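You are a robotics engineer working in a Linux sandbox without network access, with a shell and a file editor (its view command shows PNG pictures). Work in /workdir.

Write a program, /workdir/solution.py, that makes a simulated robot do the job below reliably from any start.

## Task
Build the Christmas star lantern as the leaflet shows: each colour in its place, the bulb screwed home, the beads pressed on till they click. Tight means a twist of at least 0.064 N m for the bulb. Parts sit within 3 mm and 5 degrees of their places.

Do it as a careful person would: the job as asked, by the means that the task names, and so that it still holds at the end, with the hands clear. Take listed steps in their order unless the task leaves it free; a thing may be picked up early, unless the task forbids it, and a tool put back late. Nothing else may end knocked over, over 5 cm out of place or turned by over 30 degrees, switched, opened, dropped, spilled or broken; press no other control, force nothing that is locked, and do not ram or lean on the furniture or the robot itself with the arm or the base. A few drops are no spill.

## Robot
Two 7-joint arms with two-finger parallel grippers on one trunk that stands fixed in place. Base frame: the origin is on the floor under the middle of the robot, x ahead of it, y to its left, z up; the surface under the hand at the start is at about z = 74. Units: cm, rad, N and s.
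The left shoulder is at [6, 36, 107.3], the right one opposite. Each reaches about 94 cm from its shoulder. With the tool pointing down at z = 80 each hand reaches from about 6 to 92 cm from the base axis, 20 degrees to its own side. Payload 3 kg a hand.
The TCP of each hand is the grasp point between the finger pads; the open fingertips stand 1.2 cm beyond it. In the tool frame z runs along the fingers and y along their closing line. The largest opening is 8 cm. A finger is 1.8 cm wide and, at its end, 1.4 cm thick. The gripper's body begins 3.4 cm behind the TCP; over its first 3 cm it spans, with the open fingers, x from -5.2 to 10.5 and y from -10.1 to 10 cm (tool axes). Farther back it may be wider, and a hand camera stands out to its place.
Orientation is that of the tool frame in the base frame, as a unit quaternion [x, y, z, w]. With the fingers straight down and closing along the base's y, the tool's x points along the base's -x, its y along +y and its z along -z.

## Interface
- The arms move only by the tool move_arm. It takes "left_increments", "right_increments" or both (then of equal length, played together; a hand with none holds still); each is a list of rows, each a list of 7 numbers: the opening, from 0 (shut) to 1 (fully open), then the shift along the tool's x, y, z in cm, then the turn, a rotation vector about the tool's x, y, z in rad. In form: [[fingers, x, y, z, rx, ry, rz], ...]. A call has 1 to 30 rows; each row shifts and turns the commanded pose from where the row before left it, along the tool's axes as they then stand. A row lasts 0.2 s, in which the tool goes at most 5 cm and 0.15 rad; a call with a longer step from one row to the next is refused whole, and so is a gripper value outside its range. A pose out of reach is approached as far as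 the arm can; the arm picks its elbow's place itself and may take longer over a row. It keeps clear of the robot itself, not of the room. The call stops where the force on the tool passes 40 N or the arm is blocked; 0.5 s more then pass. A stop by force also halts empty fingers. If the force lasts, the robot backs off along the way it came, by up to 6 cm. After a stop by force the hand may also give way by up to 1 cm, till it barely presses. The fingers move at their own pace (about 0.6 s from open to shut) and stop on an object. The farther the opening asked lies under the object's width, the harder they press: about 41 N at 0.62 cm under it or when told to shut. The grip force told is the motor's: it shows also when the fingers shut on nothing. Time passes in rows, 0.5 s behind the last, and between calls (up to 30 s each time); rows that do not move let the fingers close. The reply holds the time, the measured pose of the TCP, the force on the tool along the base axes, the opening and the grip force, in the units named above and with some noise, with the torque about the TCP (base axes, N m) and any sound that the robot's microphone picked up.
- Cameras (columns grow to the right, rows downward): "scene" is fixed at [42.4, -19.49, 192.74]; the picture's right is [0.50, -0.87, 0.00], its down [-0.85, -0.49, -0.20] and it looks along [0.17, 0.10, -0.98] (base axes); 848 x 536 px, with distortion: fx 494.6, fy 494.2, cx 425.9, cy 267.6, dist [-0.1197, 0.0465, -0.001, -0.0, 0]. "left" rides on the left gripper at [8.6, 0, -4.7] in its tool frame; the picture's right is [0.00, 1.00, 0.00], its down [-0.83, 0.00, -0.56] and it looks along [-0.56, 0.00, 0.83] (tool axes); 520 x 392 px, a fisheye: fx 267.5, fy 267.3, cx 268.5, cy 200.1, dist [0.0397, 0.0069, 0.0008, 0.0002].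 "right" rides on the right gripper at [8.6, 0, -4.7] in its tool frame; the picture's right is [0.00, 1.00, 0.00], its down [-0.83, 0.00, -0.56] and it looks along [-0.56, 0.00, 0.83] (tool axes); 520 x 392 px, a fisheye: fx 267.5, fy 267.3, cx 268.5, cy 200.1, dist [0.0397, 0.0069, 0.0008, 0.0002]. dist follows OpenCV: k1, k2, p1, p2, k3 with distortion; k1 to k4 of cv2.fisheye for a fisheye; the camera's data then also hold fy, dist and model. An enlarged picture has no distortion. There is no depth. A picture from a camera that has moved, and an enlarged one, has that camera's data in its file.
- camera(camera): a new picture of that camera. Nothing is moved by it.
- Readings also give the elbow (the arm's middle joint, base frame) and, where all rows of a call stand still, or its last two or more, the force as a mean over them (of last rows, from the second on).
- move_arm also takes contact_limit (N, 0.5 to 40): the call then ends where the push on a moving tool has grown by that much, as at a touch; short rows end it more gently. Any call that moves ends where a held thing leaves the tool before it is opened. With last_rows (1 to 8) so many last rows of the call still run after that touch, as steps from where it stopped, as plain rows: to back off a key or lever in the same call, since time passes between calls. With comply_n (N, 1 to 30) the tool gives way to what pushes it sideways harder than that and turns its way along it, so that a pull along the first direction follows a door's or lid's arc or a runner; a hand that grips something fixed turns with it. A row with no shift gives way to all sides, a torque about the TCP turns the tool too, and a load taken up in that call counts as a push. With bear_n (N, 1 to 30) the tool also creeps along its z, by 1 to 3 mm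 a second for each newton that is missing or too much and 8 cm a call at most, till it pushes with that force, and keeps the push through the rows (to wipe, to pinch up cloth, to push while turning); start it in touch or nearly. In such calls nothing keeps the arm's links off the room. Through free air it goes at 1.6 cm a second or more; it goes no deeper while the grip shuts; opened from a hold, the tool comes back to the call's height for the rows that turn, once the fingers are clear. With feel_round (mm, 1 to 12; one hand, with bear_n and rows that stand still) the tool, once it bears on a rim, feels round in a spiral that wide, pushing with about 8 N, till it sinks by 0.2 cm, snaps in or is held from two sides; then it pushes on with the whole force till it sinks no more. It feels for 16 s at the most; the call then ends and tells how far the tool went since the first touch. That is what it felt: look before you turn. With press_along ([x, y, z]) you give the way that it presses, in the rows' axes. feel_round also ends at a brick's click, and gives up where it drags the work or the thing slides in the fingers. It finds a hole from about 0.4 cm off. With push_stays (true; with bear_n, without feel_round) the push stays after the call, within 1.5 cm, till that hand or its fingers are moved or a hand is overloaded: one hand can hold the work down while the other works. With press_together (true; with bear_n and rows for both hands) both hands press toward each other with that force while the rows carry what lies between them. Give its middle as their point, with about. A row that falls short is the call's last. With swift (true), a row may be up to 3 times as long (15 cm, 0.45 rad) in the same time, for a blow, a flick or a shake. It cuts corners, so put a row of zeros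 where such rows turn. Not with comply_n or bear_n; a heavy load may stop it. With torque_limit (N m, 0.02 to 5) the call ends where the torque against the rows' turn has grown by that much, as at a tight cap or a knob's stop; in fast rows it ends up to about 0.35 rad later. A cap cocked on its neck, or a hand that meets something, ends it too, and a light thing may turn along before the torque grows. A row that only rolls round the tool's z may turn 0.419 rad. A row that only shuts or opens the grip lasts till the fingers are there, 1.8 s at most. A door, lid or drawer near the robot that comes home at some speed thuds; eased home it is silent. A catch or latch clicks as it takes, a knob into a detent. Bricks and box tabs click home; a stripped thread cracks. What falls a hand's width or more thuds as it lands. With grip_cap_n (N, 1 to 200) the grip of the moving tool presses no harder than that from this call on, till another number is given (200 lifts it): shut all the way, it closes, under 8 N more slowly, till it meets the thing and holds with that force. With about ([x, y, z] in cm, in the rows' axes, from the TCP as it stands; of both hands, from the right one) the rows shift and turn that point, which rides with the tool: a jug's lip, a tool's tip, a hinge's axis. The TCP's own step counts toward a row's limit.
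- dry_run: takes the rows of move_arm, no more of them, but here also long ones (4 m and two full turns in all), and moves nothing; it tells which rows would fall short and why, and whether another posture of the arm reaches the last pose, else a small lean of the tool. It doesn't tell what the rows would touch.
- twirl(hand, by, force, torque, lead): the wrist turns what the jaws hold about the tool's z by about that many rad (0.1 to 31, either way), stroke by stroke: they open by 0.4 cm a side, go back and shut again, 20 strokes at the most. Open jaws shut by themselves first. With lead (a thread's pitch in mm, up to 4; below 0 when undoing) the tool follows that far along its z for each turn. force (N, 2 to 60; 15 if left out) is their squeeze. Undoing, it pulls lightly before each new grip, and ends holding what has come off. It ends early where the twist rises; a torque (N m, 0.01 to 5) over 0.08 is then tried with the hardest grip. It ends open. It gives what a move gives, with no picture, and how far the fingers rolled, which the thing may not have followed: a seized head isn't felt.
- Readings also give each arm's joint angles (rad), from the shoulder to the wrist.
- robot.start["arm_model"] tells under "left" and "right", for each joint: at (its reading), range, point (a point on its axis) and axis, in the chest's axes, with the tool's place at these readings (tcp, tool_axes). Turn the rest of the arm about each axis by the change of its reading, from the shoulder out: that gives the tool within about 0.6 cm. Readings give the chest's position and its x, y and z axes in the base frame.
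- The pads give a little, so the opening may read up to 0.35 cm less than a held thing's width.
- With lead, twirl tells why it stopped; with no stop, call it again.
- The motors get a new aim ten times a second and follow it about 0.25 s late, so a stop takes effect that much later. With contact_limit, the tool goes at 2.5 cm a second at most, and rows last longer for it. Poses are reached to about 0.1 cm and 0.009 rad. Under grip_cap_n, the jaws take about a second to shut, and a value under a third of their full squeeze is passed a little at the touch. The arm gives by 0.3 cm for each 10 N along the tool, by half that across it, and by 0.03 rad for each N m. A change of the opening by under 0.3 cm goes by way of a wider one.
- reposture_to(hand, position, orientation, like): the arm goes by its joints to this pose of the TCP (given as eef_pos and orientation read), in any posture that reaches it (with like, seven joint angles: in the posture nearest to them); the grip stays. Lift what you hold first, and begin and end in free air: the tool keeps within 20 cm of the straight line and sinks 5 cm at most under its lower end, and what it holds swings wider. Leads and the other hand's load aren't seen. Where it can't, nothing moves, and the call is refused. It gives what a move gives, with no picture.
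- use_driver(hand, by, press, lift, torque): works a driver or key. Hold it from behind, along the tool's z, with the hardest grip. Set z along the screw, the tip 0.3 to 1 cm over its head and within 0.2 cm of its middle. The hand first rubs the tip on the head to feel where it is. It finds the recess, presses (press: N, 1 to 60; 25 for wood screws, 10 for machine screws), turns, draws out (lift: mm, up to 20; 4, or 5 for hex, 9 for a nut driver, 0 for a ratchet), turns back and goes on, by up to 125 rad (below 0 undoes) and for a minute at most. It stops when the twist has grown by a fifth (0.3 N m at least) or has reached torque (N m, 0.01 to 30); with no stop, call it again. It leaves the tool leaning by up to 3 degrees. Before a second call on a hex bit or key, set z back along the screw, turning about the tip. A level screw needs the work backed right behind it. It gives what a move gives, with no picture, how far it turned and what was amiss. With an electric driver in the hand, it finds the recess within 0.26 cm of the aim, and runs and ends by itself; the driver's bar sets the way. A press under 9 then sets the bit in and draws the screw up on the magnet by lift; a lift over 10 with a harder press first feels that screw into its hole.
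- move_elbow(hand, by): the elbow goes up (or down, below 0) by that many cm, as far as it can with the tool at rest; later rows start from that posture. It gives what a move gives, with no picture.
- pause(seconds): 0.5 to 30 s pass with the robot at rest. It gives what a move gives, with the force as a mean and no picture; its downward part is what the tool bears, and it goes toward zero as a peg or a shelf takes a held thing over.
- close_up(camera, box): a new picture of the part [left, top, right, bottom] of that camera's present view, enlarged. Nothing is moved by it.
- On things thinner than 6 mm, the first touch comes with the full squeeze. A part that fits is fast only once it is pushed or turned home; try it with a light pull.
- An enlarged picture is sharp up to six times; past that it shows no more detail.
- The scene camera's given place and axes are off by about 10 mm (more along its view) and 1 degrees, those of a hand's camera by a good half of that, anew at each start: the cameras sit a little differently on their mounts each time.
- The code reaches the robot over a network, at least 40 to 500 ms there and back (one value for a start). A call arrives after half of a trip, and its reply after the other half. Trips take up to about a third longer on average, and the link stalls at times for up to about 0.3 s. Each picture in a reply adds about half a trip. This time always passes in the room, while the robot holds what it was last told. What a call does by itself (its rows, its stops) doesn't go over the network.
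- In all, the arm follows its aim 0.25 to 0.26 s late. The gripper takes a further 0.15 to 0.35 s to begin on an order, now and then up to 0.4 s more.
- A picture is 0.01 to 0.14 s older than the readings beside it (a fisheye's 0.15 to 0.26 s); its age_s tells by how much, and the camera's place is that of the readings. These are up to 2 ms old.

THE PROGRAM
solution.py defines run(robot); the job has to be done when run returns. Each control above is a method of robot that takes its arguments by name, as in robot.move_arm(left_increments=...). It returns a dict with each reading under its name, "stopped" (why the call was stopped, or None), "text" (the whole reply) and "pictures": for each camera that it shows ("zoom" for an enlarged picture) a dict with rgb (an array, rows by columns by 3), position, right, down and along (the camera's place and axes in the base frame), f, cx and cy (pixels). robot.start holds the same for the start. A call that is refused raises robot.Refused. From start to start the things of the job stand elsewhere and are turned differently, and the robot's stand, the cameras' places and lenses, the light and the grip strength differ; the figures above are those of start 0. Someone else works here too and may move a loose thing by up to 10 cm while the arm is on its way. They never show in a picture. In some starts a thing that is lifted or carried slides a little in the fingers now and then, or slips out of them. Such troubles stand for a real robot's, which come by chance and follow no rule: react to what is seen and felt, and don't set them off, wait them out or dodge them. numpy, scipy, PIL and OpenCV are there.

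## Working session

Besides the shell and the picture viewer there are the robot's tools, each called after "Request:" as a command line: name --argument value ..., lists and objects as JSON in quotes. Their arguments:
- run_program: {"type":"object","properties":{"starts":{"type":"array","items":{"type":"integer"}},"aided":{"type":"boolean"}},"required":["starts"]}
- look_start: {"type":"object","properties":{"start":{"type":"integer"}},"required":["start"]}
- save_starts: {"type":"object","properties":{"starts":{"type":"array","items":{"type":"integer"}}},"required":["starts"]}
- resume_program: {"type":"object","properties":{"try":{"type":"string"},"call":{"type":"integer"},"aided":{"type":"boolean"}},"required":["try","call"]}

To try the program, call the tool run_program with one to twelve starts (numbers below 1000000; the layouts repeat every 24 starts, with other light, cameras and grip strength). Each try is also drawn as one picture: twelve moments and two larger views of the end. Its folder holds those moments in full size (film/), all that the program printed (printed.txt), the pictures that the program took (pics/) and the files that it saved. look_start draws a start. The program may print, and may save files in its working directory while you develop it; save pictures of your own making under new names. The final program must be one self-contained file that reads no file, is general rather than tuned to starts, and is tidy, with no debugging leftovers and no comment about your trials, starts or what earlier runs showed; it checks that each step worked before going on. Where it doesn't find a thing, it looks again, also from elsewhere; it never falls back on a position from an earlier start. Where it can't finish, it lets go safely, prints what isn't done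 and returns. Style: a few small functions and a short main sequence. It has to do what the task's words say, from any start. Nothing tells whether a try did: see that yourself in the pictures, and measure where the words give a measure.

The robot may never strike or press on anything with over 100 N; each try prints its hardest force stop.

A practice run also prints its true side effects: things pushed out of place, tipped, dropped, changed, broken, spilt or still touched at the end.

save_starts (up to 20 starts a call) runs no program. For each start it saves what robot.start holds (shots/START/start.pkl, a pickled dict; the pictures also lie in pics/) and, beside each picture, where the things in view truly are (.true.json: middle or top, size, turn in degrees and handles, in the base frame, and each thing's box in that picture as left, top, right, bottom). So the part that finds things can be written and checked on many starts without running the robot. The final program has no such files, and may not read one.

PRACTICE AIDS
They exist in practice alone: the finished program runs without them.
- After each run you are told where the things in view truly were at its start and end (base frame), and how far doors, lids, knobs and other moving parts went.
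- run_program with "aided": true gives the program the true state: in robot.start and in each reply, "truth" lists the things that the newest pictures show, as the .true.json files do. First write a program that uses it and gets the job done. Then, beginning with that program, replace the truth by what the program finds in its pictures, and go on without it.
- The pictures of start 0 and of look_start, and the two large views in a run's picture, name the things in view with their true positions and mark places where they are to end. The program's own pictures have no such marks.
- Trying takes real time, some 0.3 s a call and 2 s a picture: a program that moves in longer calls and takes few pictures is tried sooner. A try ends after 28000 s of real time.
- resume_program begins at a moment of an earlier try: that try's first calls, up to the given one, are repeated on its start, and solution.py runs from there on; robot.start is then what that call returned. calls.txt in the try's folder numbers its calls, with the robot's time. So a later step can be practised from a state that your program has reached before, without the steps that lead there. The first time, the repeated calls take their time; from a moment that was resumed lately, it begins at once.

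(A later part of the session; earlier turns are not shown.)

```bash
cd /workdir && sed -n 1000,1463p solution.py
```

```text
    def sight_frame(self, hand, view, place, like, spread):
        """Fits the frame near a place, turned by fifths to the heading 'like' if there is one."""
        kind, seat = self.landmark()
        T = fit_any_turn(kind, place + seat[:3, 3], view)[0] @ inv(seat)
        if like is not None:
            T = T @ pose(yaw=FIFTH * round((heading(like) - heading(T)) / FIFTH))
        others = [(part.shape, T @ own) for part, own in self.built if part is not kind]
        T, score = fit(kind.shape, T @ seat, [view], spread, others, rounds=4)
        if score < (FAIR_FIT if others else GOOD_FIT):
            self.table.sightings[kind] = []
            raise Trouble('the frame was not made out')
        return hand, view, T @ inv(seat)

    def calibrate(self):
        """Finds the frame, and from several views of it how the cameras sit on the hands."""
        place, spread = self.spot_frame(), np.array([.5, .5, .8, .02, .02, .02])
        hand = self.use(self.left)
        self.travel(hand, hand.lookout(place, self.table.level + 26, 13))
        sights = [self.sight_frame(hand, hand.close_up(cylinder(place, 15.5, 2)), place, None, spread)]
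        hand = self.use(self.right)
        for angle in ((-1.1, .1, 31), (1.3, 0, 31), ()):
            sights.append(self.sight_frame(hand, self.frame_view(hand, place, *angle), place, sights[0][2], spread))
        frame, self.left.mount, self.right.mount = fit_mounts(sights)
        self.table.level = frame[2, 3]
        self.set_frame(turn_to_loop(frame, [View(view.picture, hand.mount, view.fingers) for hand, view, _ in sights]))

    def set_frame(self, T):
        self.frame, self.table.lantern = T, around(T[:2, 3], 13.2)

    def check_frame(self, view, others=(), play=.1):
        """Follows a small shift of the frame; tells whether it was found."""
        kind, seat = self.landmark()
        others = [*others, *(thing for thing in self.lantern() if thing[0] is not kind.shape)]
        T, score = fit(kind.shape, self.frame @ seat, [view], sliding(play, .08 * play), others)
        if score > FAIR_FIT:
            self.set_frame(T @ inv(seat))
        return score > FAIR_FIT

    def locate_frame(self):
        """Measures the frame from above, after a search if it has been moved."""
        if self.check_frame(self.frame_view(self.use(self.right), self.frame[:3, 3]), play=.4):
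            return
        self.table.lantern[:] = False
        self.survey()
        place, hand = self.spot_frame(), self.use(self.right)
        views = [self.frame_view(hand, place, *angle) for angle in ((1.3, 0, 31), ())]
        self.set_frame(turn_to_loop(self.sight_frame(hand, views[1], place, self.frame, sliding(.2, .02))[2], views))

    def screened(self, hand, T, points):
        """The share of the points that the lantern hides from the camera of a hand at T."""
        return hidden(points, (T @ hand.camera)[:3, 3], self.lantern()).mean()

    def look_over(self, place, height, turns=(0.,)):
        """Brings the handier hand to where it has the place in view; returns that hand."""
        right, left = self.right.bearing(place)[0], self.left.bearing(place)[0]
        hand, obstacles = self.use(self.right if right < max(77.5, left) else self.left), self.obstacles()
        poses = [hand.lookout(place, self.table.level + height, back, turn) for turn in turns for back in (6, 9, 12, 15)]
        marks = circle(.6, .8, count=6) + place
        self.travel(hand, min(poses, key=lambda T: round(self.cost(hand, T, 8, obstacles) + self.screened(hand, T, marks), 1)))
        return hand

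    def inspect(self, kind, place):
        """Measures a thing that was sighted at a place; returns the hand over it and its pose, if it is there."""
        hand = self.look_over(place, 18 + kind.radius)
        self.table.note([hand.look()])
        again = [seen for seen in self.table.places(kind, True) if norm(seen - place) < 4]
        if again or kind not in FANS:
            place = (again or [place])[0]
            T, score = fit_any_turn(kind, place, hand.close_up(cylinder(place, kind.radius + 1.2, kind.height)))
            if score > SURE_FIT:
                return hand, T
        self.table.strike(kind, place)
        return self.hunt(kind, place, NEARBY) if again and (kind.waist or score > FAINT_FIT) else None

    def hunt(self, kind, place, radius):
        """Like inspect, for a thing that may lie any way, anywhere within the radius and on other things."""
        views, region = [], around(place, radius)
        self.hunts += 1
        for side in (-1, 1):
            turns = side * np.array([.6, .9, 1.3, 1.8]) + .25 * (self.hunts % 3 - 1)
            hand = self.look_over(place, 16 + kind.radius + .7 * radius, turns)
            views.append(hand.close_up(cylinder(place, radius + kind.radius + 1, kind.height + 2)))
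        if kind in FANS:
            region &= TopView(hand.look(), self.table.level, self.table.top).colours[kind.colour]
        spots = GRID[::2, ::2][region[::2, ::2]]
        if not len(spots):
            return None
        if radius >= WHOLE_FRAME:
            self.check_frame(views[1], play=.3)
        T, score = fit_any_way(kind, np.insert(spots, 2, self.table.level, axis=1), views, self.lantern())
        found = self.table.under(kind.middle(T))
        if radius > NEARBY:
            return self.hunt(kind, found, NEARBY) if score > FAINT_FIT else None
        expected = norm(found - place) < .3 and norm(found - self.frame[:3, 3]) > FRAME.radius
        if score < (FAINT_FIT if expected else FAIR_FIT):
            return None
        self.leads.insert(0, (found, NEARBY))
        return hand, T

    def find(self, kind):
        """Goes and measures a loose thing of that kind; returns the hand that is over it and its pose."""
        while self.leads:
            if found := self.hunt(kind, *self.leads.pop(0)):
                return found
        for place in self.candidates(kind):
            if found := self.inspect(kind, place):
                return found
        rim = apply(self.frame, polar(FRAME.radius, FIFTHS + self.surveys))
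        self.leads = [(self.frame[:3, 3], WHOLE_FRAME), *((place, AROUND) for place in rim)]
        raise Trouble(f'no {kind.name} was made out')


# ---------------------------------------------------------------- handling the parts

TURNS = np.arange(0, 2 * PI, PI / 18)
HELD_SPREAD = np.array([.25, .06, .25, .02, .1, .08])
TOPPLED = .8


def grasps(hand, kind, T):
    """Tool poses in which a thing can be taken from its top; a leaning one if it is too far for that."""
    if kind is HOOP:
        spots = [fifth + side * PI / 10 for fifth in FIFTHS for side in (-1, 1)]
        return [T @ tool_pose(polar(10.8, spot, kind.hold), spot + side * PI / 2) for spot in spots for side in (-1, 1)]
    place = apply(T, kind.hold * UP)
    upright = [T @ tool_pose(kind.hold * UP, yaw) for yaw in TURNS]
    if hand.slack(upright[0]) > 2:
        return upright
    outward = hand.bearing(place)[1]
    leaning = [tool_pose(place + .35 * lean * UP, outward + PI, lean, outward) for lean in np.arange(.1, .81, .1)]
    return [next((grasp for grasp in leaning if hand.slack(grasp) > 2), leaning[-1])]


def waist_grasps(kind, T):
    """Tool poses in which a bulb or bead can be taken however it lies."""
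    return [tool_pose(kind.middle(T) + polar(shift, yaw, rise), yaw, lean, yaw)
            for yaw in foot_heading(T) + TURNS[::2] for rise in (.65, .95) for shift in (0, -.5, .5) for lean in (0, -.35, .35)]


class Handler(Bench):
    """Takes parts and brings them to where they are wanted."""

    refuge = None       # where on the table the part in hand goes if something is amiss
    failed = ()         # grasps that were tried in vain since the last one that worked

    def stands(self, T):
        """Whether a thing stands upright on the table itself, clear of the frame."""
        return tilt(T) < .06 and T[2, 3] < self.table.level + .35 and norm(T[:2, 3] - self.frame[:2, 3]) > 14.2

    def gape(self, kind, T):
        return kind.width + (1.7 if self.stands(T) else 1.2)

    def plan(self, hand, kind, T, grips, goals):
        """The handiest of the grasps (as the thing's pose in the tool) and the goal that goes with it."""
        def taking(grasp):
            held = inv(grasp) @ T
            askew = abs(held[1, 2]) + tilt(grasp @ DOWN) + abs(kind.middle(held)[0]) / 2
            repeated = sum(3 * (grasp[:3, 1] @ tried[:3, 1]) ** 16 for tried in self.failed)
            blind = 0 if self.stands(T) else self.screened(hand, raised(grasp, 5), apply(T, circle(.6, .8, count=6)))
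            return askew + repeated + blind + self.cost(hand, grasp, gape, here) + intrusion(apply(grasp, surface), things, .3)

        gape, things = self.gape(kind, T), [*self.lantern(), (kind.shape, T)]
        here, there = self.obstacles(around(T[:2, 3], kind.radius + .8) | self.table.lantern), self.obstacles()
        surface = np.r_[BODY, finger_surface(gape)]
        takings = sorted(((taking(grasp), inv(grasp) @ T) for grasp in grips), key=lambda option: option[0])[:60]
        options = [(cost + self.cost(hand, goal @ inv(held), gape, there), held, goal)
                   for cost, held in takings for goal in goals]
        return min(options, key=lambda option: option[0])[1:]

    def pick(self, hand, kind, T, held):
        """Takes a thing that is at about T, after a last look from close by."""
        hand.opening = self.gape(kind, T)
        self.travel(hand, raised(T @ inv(held), 5))
        view = hand.close_up(cylinder(kind.middle(T) - kind.waist * UP, kind.radius + 1.5, kind.height))
        spread = sliding(.2, .04 * bool(kind.period)) if self.stands(T) else np.array([.2, .2, .15, .05, .05, .05])
        T, score = fit(kind.shape, T, [view], spread, self.lantern())
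        if score < FAIR_FIT:
            self.leads[:1] = [(place, AROUND) for place, _ in self.leads[:1] if score > FAINT_FIT]
            raise Trouble(f'the {kind.name} is no longer there')
        grasp, leeway = T @ inv(held), .3 if tilt(T) < TOPPLED else .6
        self.failed += (grasp,)
        hand.move(raised(grasp, kind.height - kind.hold + 1.8 if self.stands(T) else 5))
        if hand.feel(grasp, step=.3) and hand.T[2, 3] > grasp[2, 3] + leeway:
            raise Trouble(f'the fingers met something at the {kind.name}')
        hand.grip(0, BULB_GRIP if kind is BULB else FULL_GRIP)
        held = inv(hand.T) @ T
        off_centre = 0 if kind is HOOP else apply(held, inv(held)[2, 3] * UP)[1]
        hand.kind, hand.held = kind, pose((0, -off_centre, 0)) @ held
        if not hand.holds() or hand.T[2, 3] > grasp[2, 3] + leeway + .2:
            raise Trouble(f'the fingers did not get the {kind.name}')
        self.leads, self.failed = [], ()
        self.table.strike(kind, T[:2, 3])

    def carry(self, hand, goal, height):
        """Carries a thing to that height over its goal and sees how it sits in the fingers; returns the view."""
        kind = hand.kind
        self.travel(hand, raised(goal, height) @ inv(hand.held))
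        if not hand.holds():
            raise Trouble(f'the {kind.name} slipped out')
        load = apply(hand.load(), cylinder(0, kind.radius + .8, kind.height))
        view = hand.close_up(np.r_[load, cylinder(goal[:3, 3], 5.5, 0)])
        spread = HELD_SPREAD * [1, 1, 1, 1, 1, bool(kind.period)]
        T, score = fit_near_or_far(kind.shape, hand.load(), view, spread, pivot=hand.T)
        if score > FAINT_FIT:
            hand.held = inv(hand.T) @ T
        return view

    def put_down(self, hand):
        """Sets the thing in hand on its refuge and notes it there."""
        kind, goal = hand.kind, self.refuge
        self.carry(hand, goal, 2.2)
        hand.feel(raised(goal, -.2) @ inv(hand.held), force=2.5, step=.1)
        if self.stands(goal):
            self.table.sightings[kind].append((goal[:2, 3], 2.))
        else:
            self.leads = [(self.table.under(kind.middle(goal)), NEARBY)]
        hand.let_go()

    def free_place(self, hand, room, least=46., most=74.):
        """A bare place with room round it, within the hand's reach and that far from the right shoulder."""
        bare = distance_to(~self.table.top | self.table.occupied() | self.table.lantern | (self.table.slant > 1))
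        own, right = (norm(GRID - arm.shoulder[:2], axis=-1) for arm in (hand, self.right))
        amiss = np.abs(right - right.clip(least, most)) + (own - 74).clip(0) + 9 * (GRID[..., 0] < 42)
        merit = np.minimum(bare, room) - .02 * np.maximum(own, right) - amiss
        return self.table.under(GRID.reshape(-1, 2)[merit.argmax()])

    def setting_aside(self, hand, kind, T):
        """Grasps and goals that stand a thing on a free place."""
        place = self.free_place(hand, kind.radius + 4)
        grips = waist_grasps(kind, T) if kind.waist and not self.stands(T) else grasps(hand, kind, T)
        return grips, [pose(place, heading(T) + turn) for turn in TURNS[::3]]

    def laying_out(self, hand, kind, T):
        """Grasps and a goal that lay a toppled thing where there is room to stand it up, its foot pointing away."""
        place = self.free_place(hand, 11, 62, 72) + kind.width / 2 * UP
        return waist_grasps(kind, T), [pose(place, self.right.bearing(place)[1] - foot_heading(T)) @ pose(-kind.middle(T)) @ T]

    def standing_up(self, hand, kind, T):
        """A grasp that leans one way, and a goal, upright or about to rock upright, at which it leans the other way."""
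        place, foot, lean = self.free_place(hand, 11, 49, 55), foot_heading(T), max(0, kind.lying - 1.35)
        outward = hand.bearing(place)[1]
        goal = twist([*place + lean * kind.width / 2 * UP, *polar(lean, outward - PI / 2)])
        return [tool_pose(kind.middle(T) + polar(-.42, foot, .9), foot, .5, foot)], [goal @ pose(yaw=heading(T) + outward - foot)]

    def fetch(self, kind, seat):
        """Gets a part to stand where the right hand can take it, unless it is in its seat; returns its pose."""
        way = None
        for _ in range(5):
            hand, T = self.find(kind)
            within_reach = any(hand.slack(grasp) > 1.9 and tilt(grasp @ DOWN) < .1 for grasp in grasps(hand, kind, T))
            if hand is self.right and within_reach and self.stands(T) or self.is_seated(kind, seat, T, kind in FASTENED):
                return T
            if not kind.waist or tilt(T) < TOPPLED:
                way = self.setting_aside
            elif way == self.laying_out and hand is self.right and np.cos(foot_heading(T) - hand.bearing(T[:3, 3])[1]) > .7:
                way = self.standing_up
            else:
                way = self.laying_out
            held, self.refuge = self.plan(hand, kind, T, *way(hand, kind, T))
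            self.pick(hand, kind, T, held)
            self.put_down(hand)
        raise Trouble(f'the {kind.name} could not be brought within reach')

    def is_seated(self, kind, seat, T, loosely=False):
        off = inv(self.frame @ seat) @ T
        askew = max(tilt(off), abs(wrap(heading(off), kind.period)) if kind.period else 0)
        if loosely:
            return norm(off[:2, 3]) < .5 and off[2, 3] < 1.3 and askew < .3
        return norm(off[:2, 3]) < FITTINGS[kind].play and abs(off[2, 3]) < .22 and askew < .07

    def trace(self, hand):
        """Looks over the table for what a hand has lost; if it is not there, notes where else it may be."""
        kind, place = hand.kind, self.table.under(hand.load()[:2, 3])
        over_frame = norm(place - self.frame[:3, 3]) < 19
        self.leads = [(self.frame[:3, 3], WHOLE_FRAME)] * int(over_frame) + [(place, AROUND)]
        hand.let_go()
        self.survey()
        if len(self.table.places(kind)) >= tally(kind, STEPS) - tally(kind, self.built):
            self.leads = []

    def empty_hands(self):
        for hand in (self.left, self.right):
            if hand.miss() > .35:
                hand.aim = hand.T
            if hand.holds():
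                self.put_down(self.use(hand))
            elif hand.kind:
                self.trace(hand)
            elif hand.opening == 0:
                hand.let_go()


# ---------------------------------------------------------------- building

@dataclass
class Fitting:
    """How a part goes into its seat; 'hover' and 'entry' are heights of its foot in the frame."""
    hover: float
    entry: float
    short: float = .3       # it is in when it stands less than this over its seat
    end: float = -.1        # how far over its seat it is guided
    inset: float = 0.       # it passes the rim this much nearer the middle
    play: float = .28       # how far to the side it may seem to sit


FITTINGS = {REFLECTOR: Fitting(3.4, 2.6, .5, .3), BULB: Fitting(3.6, 2.6, 1.05), POINT: Fitting(4.2, 2.4),
            **dict.fromkeys(FANS, Fitting(4.6, 2.5, inset=.2)),
            DOME: Fitting(6.2, 2.2), HOOP: Fitting(5.2, 4.5, play=1.), BEAD: Fitting(5.2, 4.5, .5, -.2)}
FASTENED = BULB, BEAD
BULB_GRIP, FIRM_GRIP, TIGHT, ATTEMPTS = 16, 28, .18, 7
STEPS = [(REFLECTOR, pose(FLOOR * UP)), (BULB, pose(UP)),
         *((POINT, pose(polar(6.12, turn, FLOOR), turn)) for turn in FIFTHS),
         *((kind, pose(polar(7.745, turn, FLOOR), turn))
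           for kind, turn in zip((GREEN, BLUE, YELLOW, BLUE, GREEN), FIFTHS + FIFTH / 2)),
         (DOME, pose(FLOOR * UP, FIFTH / 2)), (HOOP, pose(2.28 * UP)),
         *((BEAD, pose(polar(PIN_RING, turn, 3.2))) for turn in FIFTHS)]


class Builder(Handler):
    """Puts the parts into the frame with the right hand."""

    shaken = False      # whether the frame may have shifted since it was last seen

    def draw_near(self, by):
        """Draws the lantern by its nearest pin toward the right shoulder."""
        self.locate_frame()
        hand, obstacles = self.right, self.obstacles()
        pin = min(polar(PIN_RING, FIFTHS), key=lambda place: hand.bearing(apply(self.frame, place))[0])
        grips = [self.frame @ tool_pose(pin + (PIN_TOP + .4) * UP, yaw) for yaw in TURNS]
        hand.opening, self.shaken = BEAD.width + 1.5, True
        self.travel(hand, raised(min(grips, key=lambda T: self.cost(hand, T, hand.opening, obstacles)), 2))
        hand.feel(raised(hand.aim, -2))
        hand.grip(0)
        if hand.width < .2:
            raise Trouble('the fingers did not get the pin')
        start, pull = hand.T, self.frame[:3, :3] @ pin / PIN_RING
        hand.feel(pose(by * pull) @ hand.aim, force=12., step=.3)
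        self.set_frame(pose((hand.T - start)[:3, 3] @ pull * pull) @ self.frame)
        hand.let_go()

    def shortfall(self, seat):
        return (inv(self.frame @ seat) @ self.right.load())[2, 3]

    def lower(self, seat):
        """Carries the part over its seat and feels it down; tells whether it went in."""
        def over(z, inset=0.):
            return self.frame @ seat @ pose((-inset, 0, z - seat[2, 3])) @ inv(hand.held)

        hand, kind = self.right, self.right.kind
        way = FITTINGS[kind]
        view = self.carry(hand, self.frame @ seat, way.hover - seat[2, 3])
        if not any(self.check_frame(view, [(kind.shape, hand.load())], play) for play in (.1, .4)):
            raise Trouble('the frame is no longer where it was')
        entry = over(way.entry, way.inset)
        hand.move(over(way.hover, way.inset), raised(entry, .5), step=1.5, rest=1)
        if hand.feel(entry):
            return False
        hand.settle(entry, apply(hand.held, circle(min(kind.radius, 2), 0, count=8)))
        fix = hand.aim @ inv(entry)
        path = [over(1.75, way.inset), over(1.6, .03)] * bool(way.inset) + [over(seat[2, 3] + way.end)]
        hand.feel(*(fix @ T for T in path), step=.1)
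        if self.shortfall(seat) > way.short:
            hand.search(8, 2.5)
        return self.shortfall(seat) < way.short and hand.holds()

    def insert(self, kind, seat, T):
        """Takes a part from the table and sets it into its seat, whichever way round is handiest."""
        hand = self.right
        turns = np.arange(0, 2 * PI - .01, kind.period) if kind.period else TURNS
        held, goal = self.plan(hand, kind, T, grasps(hand, kind, T), [self.frame @ seat @ pose(yaw=turn) for turn in turns])
        seat, self.refuge, hand.clicked = inv(self.frame) @ goal, T, False
        self.pick(hand, kind, T, held)
        if not any(self.lower(seat) for _ in range(3)):
            raise Trouble(f'the {kind.name} does not go in')

    def take_in_place(self, kind, T):
        """Takes hold again of a part that stands in its seat."""
        self.pick(self.right, kind, T, self.plan(self.right, kind, T, grasps(self.right, kind, T), [T])[0])

    def screw_home(self):
        """Twirls the bulb in, then twists on, bearing down so that the frame stays, till it is felt tight twice."""
        hand, axes, felt = self.right, self.right.aim[:3, :3], 0
        if not any(hand.twirl(BULB_GRIP) for _ in range(3)):
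            raise Trouble('the bulb does not take in its thread')
        start = pose(hand.aim[:3, 3], axes=axes)
        for _ in range(5):
            hand.move(start)
            hand.grip(0, FIRM_GRIP)
            hand.move(raised(start, -.15), rest=1)
            stroke = [raised(start, -.15 - .004 * k) @ pose(yaw=.025 * k) for k in range(1, 22)]
            felt += 'torque' in (hand.play(hand.steps(stroke, 1.), torque_limit=TIGHT) or '')
            if felt == 2:
                return
            hand.grip(BULB.width + 1.2)
        raise Trouble('the bulb does not get tight')

    def press_on(self, seat):
        for force in (12., 25.):
            self.right.feel(raised(self.right.aim, -max(0, self.shortfall(seat)) - force / 25), force=force, step=.1)
            if self.right.clicked:
                return
        raise Trouble('the bead does not click')

    def sits(self, kind, seat, view):
        """Tells whether the view shows the part in its seat."""
        self.check_frame(view, [(kind.shape, self.frame @ seat)], .2)
        spread = np.array([.2, .2, .3, .08, .08, .04 * bool(kind.period)])
        T, score = fit_near_or_far(kind.shape, self.frame @ seat, view, spread, self.lantern())
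        return score > FAIR_FIT and self.is_seated(kind, seat, T)

    def verify(self, kind, seat):
        hand, place = self.right, apply(self.frame, seat[:3, 3])
        if not (self.sits(kind, seat, hand.close_up(cylinder(place, max(6.5, kind.radius + 1), kind.height)))
                or self.sits(kind, seat, self.frame_view(hand, self.frame[:3, 3]))):
            raise Trouble(f'the {kind.name} is not in its seat')

    def install(self, kind, seat):
        """One step of the leaflet."""
        self.empty_hands()
        slack = self.right.slack(self.frame @ seat @ tool_pose(kind.hold * UP, 0))
        if slack < 1:
            self.draw_near(2.7 - slack)
        T = self.fetch(kind, seat)
        if self.shaken:
            self.locate_frame()
        if self.stands(T):
            self.insert(kind, seat, T)
        elif kind in FASTENED:
            self.take_in_place(kind, pose(T[:3, 3]))
        self.right.kind, self.leads = None, [(self.frame[:3, 3], WHOLE_FRAME)]
        if kind is BULB:
            self.screw_home()
        if kind is BEAD:
            self.press_on(seat)
        self.right.let_go()
        self.verify(kind, seat)
        self.built.append((kind, seat))
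        self.leads, self.shaken = [], kind in (BULB, HOOP)

    def persist(self, step, *arguments):
        """Does a step, again and again if mishaps get in its way; tells whether it was done."""
        for _ in range(ATTEMPTS):
            try:
                step(*arguments)
                return True
            except (Trouble, self.robot.Refused) as trouble:
                print(f'Mishap: {trouble}.')
                self.shaken = True
        return False

    def withdraw(self):
        self.empty_hands()
        self.park(self.left)
        self.park(self.right)


def run(robot):
    builder, steps = Builder(robot), list(STEPS)
    if builder.persist(builder.calibrate):
        while steps and builder.persist(builder.install, *steps[0]):
            steps.pop(0)
    if not builder.persist(builder.withdraw):
        print('Not done: taking the hands clear.')
    print('Not done: ' + ', '.join(kind.name for kind, _ in steps) + '.' if steps else 'The lantern is built.')
```

```bash
cd /workdir && cat dev/final.py; ls -la --time-style=full-iso src dev/main_final.py solution.py; ls -la --time-style=full-iso runs | tail -45; ls -la runs/*177*
```

```text
import glob, re
text = ''.join(open(f).read() for f in sorted(glob.glob('/workdir/src/[a-y]_*.py')))
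lines = [l for l in text.split('\n') if not re.match(r'\s*note\(', l) and not l.endswith('# DEV')]
open('/workdir/solution.py', 'w').write('\n'.join(lines) + open('/workdir/dev/main_final.py').read())
exec(open('/workdir/solution.py').read(), {})
print(len(lines))
-rw-r--r-- 1 agent agent   413 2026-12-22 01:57:46.743531768 +0000 dev/main_final.py
-rw-r--r-- 1 agent agent 71177 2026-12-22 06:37:39.232083163 +0000 solution.py

src:
total 96
drwxr-xr-x 2 agent agent  4096 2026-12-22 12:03:11.420846417 +0000 .
drwxr-xr-x 9 agent agent  4096 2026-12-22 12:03:13.152846481 +0000 ..
-rw-r--r-- 1 agent agent  9307 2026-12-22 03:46:56.670693803 +0000 a_geometry.py
-rw-r--r-- 1 agent agent 13078 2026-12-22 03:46:56.673829466 +0000 b_vision.py
-rw-r--r-- 1 agent agent  7570 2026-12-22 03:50:27.192192687 +0000 c_table.py
-rw-r--r-- 1 agent agent  8120 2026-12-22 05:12:49.008280898 +0000 d_hand.py
-rw-r--r-- 1 agent agent 14995 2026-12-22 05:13:37.029626336 +0000 e_builder.py
-rw-r--r-- 1 agent agent 18098 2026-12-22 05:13:52.459490873 +0000 f_build.py
-rw-r--r-- 1 agent agent  7808 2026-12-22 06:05:02.215236636 +0000 z_dev.py
drwxr-xr-x   2 agent agent  4096 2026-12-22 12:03:01.232846045 +0000 023_start126
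drwxr-xr-x   2 agent agent  4096 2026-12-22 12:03:01.220846045 +0000 023_start127
drwxr-xr-x   2 agent agent  4096 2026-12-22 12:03:01.220846045 +0000 023_start128
drwxr-xr-x   2 agent agent  4096 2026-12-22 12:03:01.224846045 +0000 023_start142
drwxr-xr-x   2 agent agent  4096 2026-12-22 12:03:03.708846136 +0000 024_start129
drwxr-xr-x   2 agent agent  4096 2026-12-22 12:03:03.724846136 +0000 024_start130
drwxr-xr-x   2 agent agent  4096 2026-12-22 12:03:03.712846136 +0000 024_start131
drwxr-xr-x   2 agent agent  4096 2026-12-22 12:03:03.720846136 +0000 024_start132
drwxr-xr-x   2 agent agent  4096 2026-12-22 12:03:06.504846238 +0000 025_start133
drwxr-xr-x   2 agent agent  4096 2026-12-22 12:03:06.516846238 +0000 025_start134
drwxr-xr-x   2 agent agent  4096 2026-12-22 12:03:06.528846239 +0000 025_start135
drwxr-xr-x   2 agent agent  4096 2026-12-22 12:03:06.520846238 +0000 025_start136
drwxr-xr-x   2 agent agent  4096 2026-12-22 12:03:09.084846332 +0000 026_start153
drwxr-xr-x   2 agent agent  4096 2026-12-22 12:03:07.776846284 +0000 026_start154
drwxr-xr-x   2 agent agent  4096 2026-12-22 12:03:07.776846284 +0000 026_start155
drwxr-xr-x   3 agent agent  4096 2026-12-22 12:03:09.088846332 +0000 026_start156
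drwxr-xr-x   2 agent agent  4096 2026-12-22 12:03:07.768846284 +0000 026_start157
drwxr-xr-x   2 agent agent  4096 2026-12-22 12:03:07.772846284 +0000 026_start158
drwxr-xr-x   2 agent agent  4096 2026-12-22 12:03:09.088846332 +0000 027_start159
drwxr-xr-x   2 agent agent  4096 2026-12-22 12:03:09.080846332 +0000 027_start160
drwxr-xr-x   2 agent agent  4096 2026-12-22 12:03:09.092846332 +0000 027_start161
drwxr-xr-x   2 agent agent  4096 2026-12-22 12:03:09.076846332 +0000 027_start162
drwxr-xr-x   2 agent agent  4096 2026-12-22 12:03:09.072846332 +0000 027_start163
drwxr-xr-x   2 agent agent  4096 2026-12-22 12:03:11.452846419 +0000 027_start180
drwxr-xr-x   2 agent agent  4096 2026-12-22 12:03:11.444846418 +0000 028_start180
drwxr-xr-x   2 agent agent  4096 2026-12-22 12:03:11.448846418 +0000 029_start180
drwxr-xr-x   2 agent agent  4096 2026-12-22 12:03:11.464846419 +0000 030_start180
drwxr-xr-x   2 agent agent  4096 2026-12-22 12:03:13.164846481 +0000 031_start164
drwxr-xr-x   2 agent agent  4096 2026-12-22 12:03:13.172846481 +0000 031_start165
drwxr-xr-x   2 agent agent  4096 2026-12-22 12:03:13.156846481 +0000 031_start166
drwxr-xr-x   2 agent agent  4096 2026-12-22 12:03:13.168846481 +0000 031_start167
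drwxr-xr-x   2 agent agent  4096 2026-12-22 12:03:13.156846481 +0000 031_start168
drwxr-xr-x   2 agent agent  4096 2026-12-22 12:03:13.172846481 +0000 031_start169
drwxr-xr-x   2 agent agent  4096 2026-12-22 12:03:14.492846530 +0000 032_start170
drwxr-xr-x   2 agent agent  4096 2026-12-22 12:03:14.480846529 +0000 032_start171
drwxr-xr-x   2 agent agent  4096 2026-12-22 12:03:14.476846529 +0000 032_start172
drwxr-xr-x   2 agent agent  4096 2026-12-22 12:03:14.484846529 +0000 032_start173
drwxr-xr-x   2 agent agent  4096 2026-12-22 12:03:14.480846529 +0000 032_start174
drwxr-xr-x   2 agent agent  4096 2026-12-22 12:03:14.488846530 +0000 032_start175
drwxr-xr-x   2 agent agent  4096 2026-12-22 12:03:16.164846591 +0000 033_start176
drwxr-xr-x   2 agent agent  4096 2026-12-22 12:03:16.176846591 +0000 033_start177
drwxr-xr-x   2 agent agent  4096 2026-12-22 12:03:16.168846591 +0000 033_start178
drwxr-xr-x   2 agent agent  4096 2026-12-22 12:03:16.172846591 +0000 033_start179
drwxr-xr-x   2 agent agent  4096 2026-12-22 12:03:16.160846591 +0000 033_start181
drwxr-xr-x   2 agent agent  4096 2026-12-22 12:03:16.164846591 +0000 033_start182
total 2008
drwxr-xr-x   2 agent agent    4096 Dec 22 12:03 .
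drwxr-xr-x 108 agent agent    4096 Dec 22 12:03 ..
-rw-r--r--   1 agent agent   21274 Jan  1  1970 calls.txt
-rw-r--r--   1 agent agent 1941570 Jan  1  1970 film.png
-rw-r--r--   1 agent agent     378 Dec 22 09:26 printed.txt
-rw-r--r--   1 agent agent   71177 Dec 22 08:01 solution.py
```

```bash
cd /workdir && md5sum solution.py runs/02[7]_*/solution.py runs/03[123]_*/solution.py | awk '{print $1}' | sort | uniq -c; for d in runs/03[23]_*; do echo "== $d"; cat $d/printed.txt; done; cat dev/ends.py; python3 -c "
from PIL import Image
print(Image.open('runs/033_start177/film.png').size)"
```

```text
     25 f7a36cfaf7a4ec7473a866bfd7b94474
== runs/032_start170
The lantern is built.
== runs/032_start171
Mishap: the bulb is no longer there.
Mishap: the right arm did not get there: stopped in row 9 (right hand): the held thing left the tool; the commanded pose is now the measured one.
The lantern is built.
== runs/032_start172
The lantern is built.
== runs/032_start173
The lantern is built.
== runs/032_start174
The lantern is built.
== runs/032_start175
Mishap: the star point is no longer there.
The lantern is built.
== runs/033_start176
The lantern is built.
== runs/033_start177
Mishap: the left arm did not get there: stopped in row 19 (left hand): the held thing left the tool; the commanded pose is now the measured one.
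Mishap: no bead was made out.
Mishap: no bead was made out.
Mishap: no bead was made out.
Mishap: no bead was made out.
Mishap: no bead was made out.
Mishap: no bead was made out.
Mishap: the bead is no longer there.
Not done: bead.
== runs/033_start178
The lantern is built.
== runs/033_start179
The lantern is built.
== runs/033_start181
The lantern is built.
== runs/033_start182
Mishap: the fingers did not get the star point.
The lantern is built.
exec(open('/workdir/dev/lib.py').read())
ims=[]
for d in sum((sorted(glob.glob(f'/workdir/runs/{r}')) for r in sys.argv[1:]),[]):
    g=sorted(glob.glob(d+'/film/*.png')); im=cv2.imread(g[-1])[...,::-1].astype(float)
    m=cv2.GaussianBlur(((im[...,0]>2.0*im[...,1])&(im[...,0]>1.8*im[...,2])&(im[...,0]>60)).astype(np.float32),(0,0),18)
    y,x=np.unravel_index(m.argmax(),m.shape); y=np.clip(y-4,50,350); x=np.clip(x,60,580)
    a=cv2.resize(im[y-50:y+50,x-60:x+60].astype(np.uint8),(384,320),interpolation=cv2.INTER_CUBIC)
    cv2.putText(a,d[-12:],(4,20),0,.6,(255,255,0),2); ims.append(a)
mont(ims,4)
(1280, 1000)
```

View /workdir/runs/033_start177/film.png

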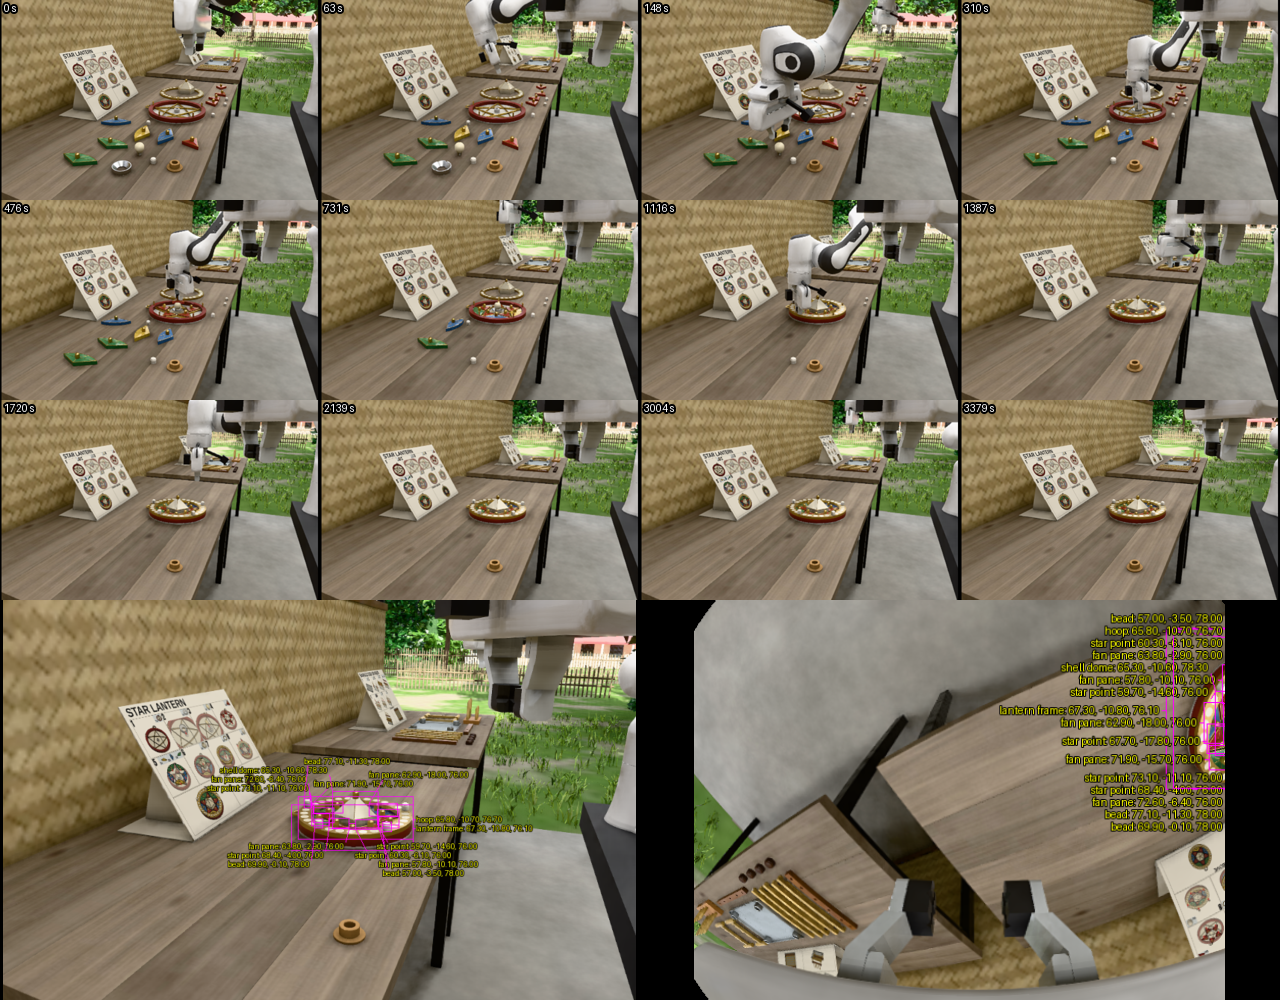

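```bash
cd /workdir && grep -n -i "left the tool" runs/033_start177/calls.txt | head; head -3 runs/033_start177/calls.txt; awk '{print}' runs/033_start177/calls.txt | sed -n '470,560p' | cut -c1-200; cat dev/lib.py | head -40
```

```text
1 2.9 s move_arm
2 5.6 s move_arm
3 5.8 s camera
470 1097.7 s move_arm
471 1100.0 s move_arm
472 1101.5 s move_arm
473 1105.5 s move_arm
474 1105.7 s close_up
475 1107.3 s move_arm
476 1109.0 s move_arm
477 1110.1 s move_arm
478 1114.2 s move_arm
479 1116.3 s move_arm
480 1118.2 s move_arm
481 1119.8 s move_arm
482 1120.0 s close_up
483 1125.0 s move_arm
484 1128.0 s move_arm
485 1128.2 s camera
486 1129.8 s close_up
487 1133.6 s move_arm
488 1133.8 s close_up
489 1135.4 s move_arm
490 1137.7 s move_arm
491 1139.0 s move_arm
492 1143.3 s move_arm
493 1143.5 s close_up
494 1149.3 s move_arm
495 1150.6 s move_arm
496 1152.1 s move_arm
497 1156.5 s move_arm
498 1157.8 s pause
499 1159.1 s move_arm
500 1163.1 s move_arm
501 1164.4 s pause
502 1165.7 s move_arm
503 1165.9 s camera
504 1167.9 s close_up
505 1170.9 s move_arm
506 1171.1 s camera
507 1172.8 s close_up
508 1177.3 s move_arm
509 1177.5 s close_up
510 1179.1 s move_arm
511 1181.4 s move_arm
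512 1182.7 s move_arm
513 1186.7 s move_arm
514 1186.8 s close_up
515 1188.5 s move_arm
516 1190.2 s move_arm
517 1191.3 s move_arm
518 1194.2 s move_arm
519 1197.6 s move_arm
520 1199.5 s move_arm
521 1200.8 s move_arm
522 1202.3 s move_arm
523 1202.5 s close_up
524 1207.3 s move_arm
525 1207.5 s camera
526 1209.4 s close_up
527 1213.3 s move_arm
528 1213.5 s close_up
529 1215.0 s move_arm
530 1217.3 s move_arm
531 1218.6 s move_arm
532 1222.0 s move_arm
533 1222.2 s close_up
534 1223.8 s move_arm
535 1225.5 s move_arm
536 1226.6 s move_arm
537 1227.7 s move_arm
538 1231.5 s move_arm
539 1233.7 s move_arm
540 1235.0 s move_arm
541 1236.5 s move_arm
542 1236.7 s close_up
543 1240.2 s move_arm
544 1240.4 s camera
545 1242.8 s move_arm
546 1243.0 s camera
547 1246.1 s move_arm
548 1246.3 s camera
549 1248.8 s move_arm
550 1252.8 s move_arm
551 1254.1 s pause
552 1255.4 s move_arm
553 1255.6 s camera
554 1258.5 s move_arm
555 1259.8 s pause
556 1261.1 s move_arm
557 1261.3 s camera
558 1264.0 s move_arm
559 1264.2 s camera
560 1275.9 s move_arm
import pickle,json,time,glob,sys,os
for _f in sorted(glob.glob('/workdir/src/[a-y]_*.py')): exec(compile(open(_f).read(),_f,'exec'))
np.set_printoptions(precision=3,suppress=True,linewidth=170)
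def fingers0(T,w):
    s=Shape()
    for sg in(1,-1): s.solid(np.r_[box((-1.1,1.1),(sg*(w/2-.1),sg*(w/2+1.7)),(1.4,)),box((-1.5,1.5),(sg*(w/2-.1),sg*(w/2+3.5)),(-3.6,))])
    s.solid(box((-3,3),(-11,11),(-3.2,-9))); return [(s,T)]
def draw(view,things,others=(),im=None,col=(0,255,0)):
    im=view.rgb.copy() if im is None else im
    for sh,T in things:
        r=outline(sh,T,view,others)
        for u in view.project(r[:,:3]): cv2.circle(im,(int(round(u[0]*8)),int(round(u[1]*8))),6,col,-1,cv2.LINE_AA,3)
    return im
def mont(ims,cols,path='/tmp/m.png',size=None):
    if size: ims=[cv2.resize(i,None,fx=size/max(i.shape),fy=size/max(i.shape),interpolation=cv2.INTER_AREA) for i in ims]
    h=max(i.shape[0] for i in ims);w=max(i.shape[1] for i in ims)
    ims=[np.pad(i,((0,h-i.shape[0]),(0,w-i.shape[1]),(0,0))) for i in ims]
    while len(ims)%cols: ims.append(np.zeros_like(ims[0]))
    cv2.imwrite(path,np.vstack([np.hstack(ims[i:i+cols]) for i in range(0,len(ims),cols)])[...,::-1])
def truth(s):
    return json.load(open(f'/workdir/shots/{s}/pics/000_scene.true.json'))['things']+json.load(open(f'/workdir/shots/{s}/pics/000_left.true.json'))['things']+json.load(open(f'/workdir/shots/{s}/pics/000_right.true.json'))['things']
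def table_pic(tb,views):
    im=np.zeros((*GRID.shape[:2],3),np.uint8); best=np.full(GRID.shape[:2],9.)
    for v in views:
        tv=TopView(v,tb.level,tb.top); r=cv2.remap(v.rgb,v.project(np.dstack([GRID,np.full(GRID.shape[:2],75.2)])).astype(np.float32),None,1)
        m=tv.seen&(tv.slant<best); im[m]=r[m]; best[m]=tv.slant[m]
    for m,c in((tb.top,(255,255,255)),(tb.leaflet,(255,0,255)),(tb.clutter&tb.top,(0,90,255))):
        cv2.drawContours(im,cv2.findContours(m.astype(np.uint8),cv2.RETR_LIST,cv2.CHAIN_APPROX_NONE)[0],-1,c,1)
    for k,l in tb.sightings.items():
        for p,sc in l: cv2.putText(im,f'{k.name[:3]}{sc:.1f}',tuple(int(c) for c in cell(p)[::-1]),0,.4,(0,255,255))
    return im
if os.path.exists('/tmp/m.png'): os.remove('/tmp/m.png')
KN={k.name:k for k in KINDS}
class Run:
    def __init__(s,d):
        s.d=d=glob.glob(f'/workdir/runs/{d}')[0]; x=pickle.load(open(d+'/fits.pkl','rb')); s.fits=x['fits']; s.states=x['states']
        calls=[int(l.split()[0]) for l in open(d+'/calls.txt') if l.split()[-1] in('camera','close_up')]
        files=sorted((f for f in glob.glob(d+'/pics/*.png') if not os.path.basename(f).startswith('000')),key=lambda f:int(os.path.basename(f).split('_')[0]))
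        s.files=dict(zip(calls,files))
    def rgb(s,call): return cv2.imread(s.files[call])[...,::-1].copy()
```

```bash
cd /workdir && cat > dev/ends2.py <<'E'
import sys, glob, cv2, numpy as np
ims=[]
for d in sum((sorted(glob.glob(f'/workdir/runs/{r}')) for r in sys.argv[2:]),[]):
    full=cv2.imread(d+'/film.png')
    im=full[400:600,960:1280].astype(float)
    m=cv2.GaussianBlur(((im[...,2]>2.0*im[...,1])&(im[...,2]>1.8*im[...,0])&(im[...,2]>60)).astype(np.float32),(0,0),9)
    y,x=np.unravel_index(m.argmax(),m.shape); y=np.clip(y-6,35,165); x=np.clip(x,45,275)
    a=cv2.resize(im[y-35:y+35,x-45:x+45].astype(np.uint8),(360,280),interpolation=cv2.INTER_CUBIC)
    cv2.putText(a,d[-12:],(4,20),0,.6,(0,255,255),2); ims.append(a)
while len(ims)%4: ims.append(np.zeros_like(ims[0]))
cv2.imwrite(sys.argv[1],np.vstack([np.hstack(ims[i:i+4]) for i in range(0,len(ims),4)]))
E
python3 dev/ends2.py /tmp/ends_032_033.png '032_*' '033_*'
```

```text
(no output)
```

View /tmp/ends_032_033.png

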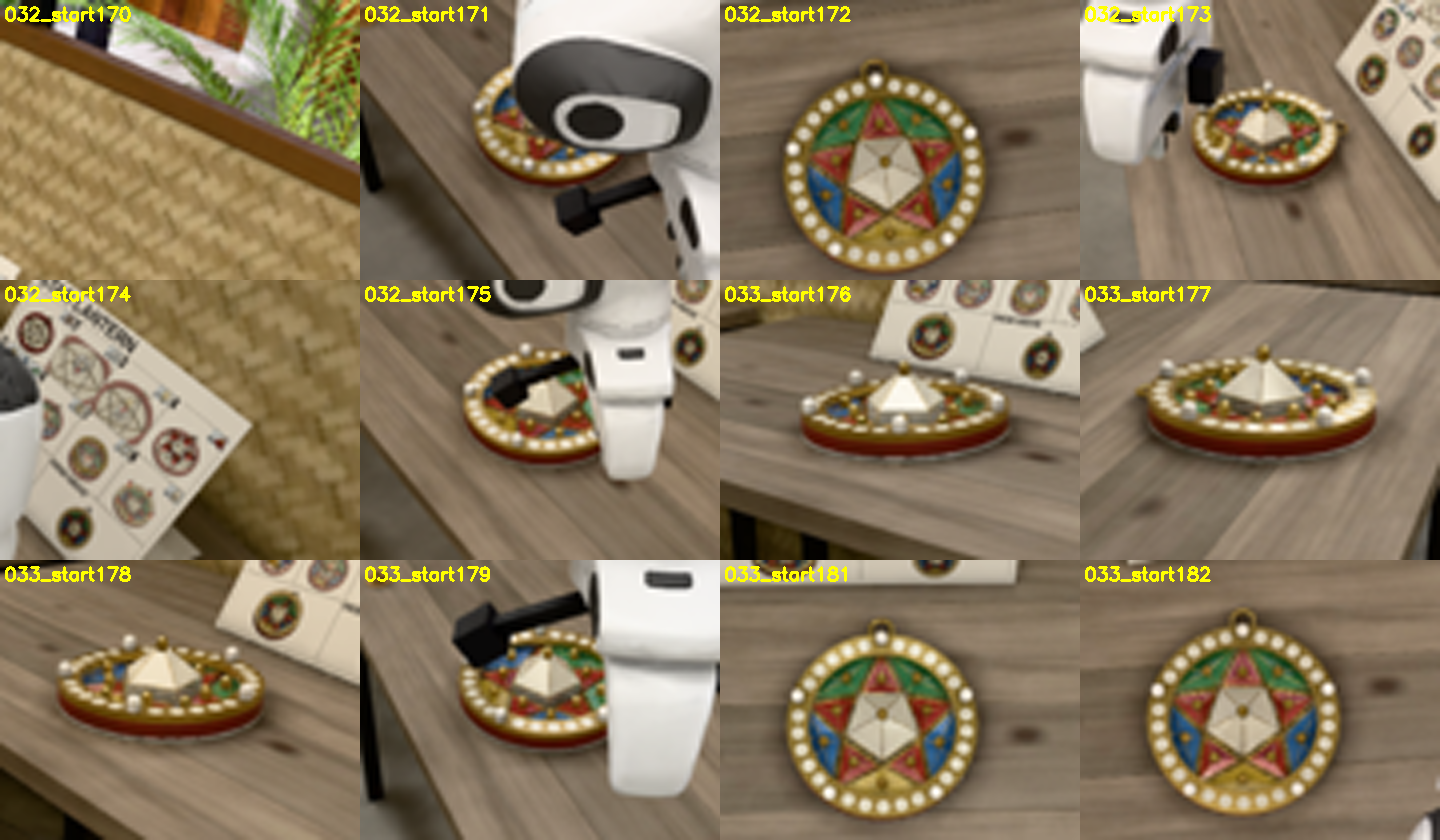

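```bash
cd /workdir && python3 - <<'E'
import cv2, numpy as np
for name, runs in (('a', ['032_start170','032_start171']), ('b', ['032_start174','032_start175']), ('c', ['033_start179'])):
    cv2.imwrite(f'/tmp/large_{name}.png', np.vstack([cv2.imread(f'runs/{r}/film.png')[400:] for r in runs]))
E
```

```text
(no output)
```

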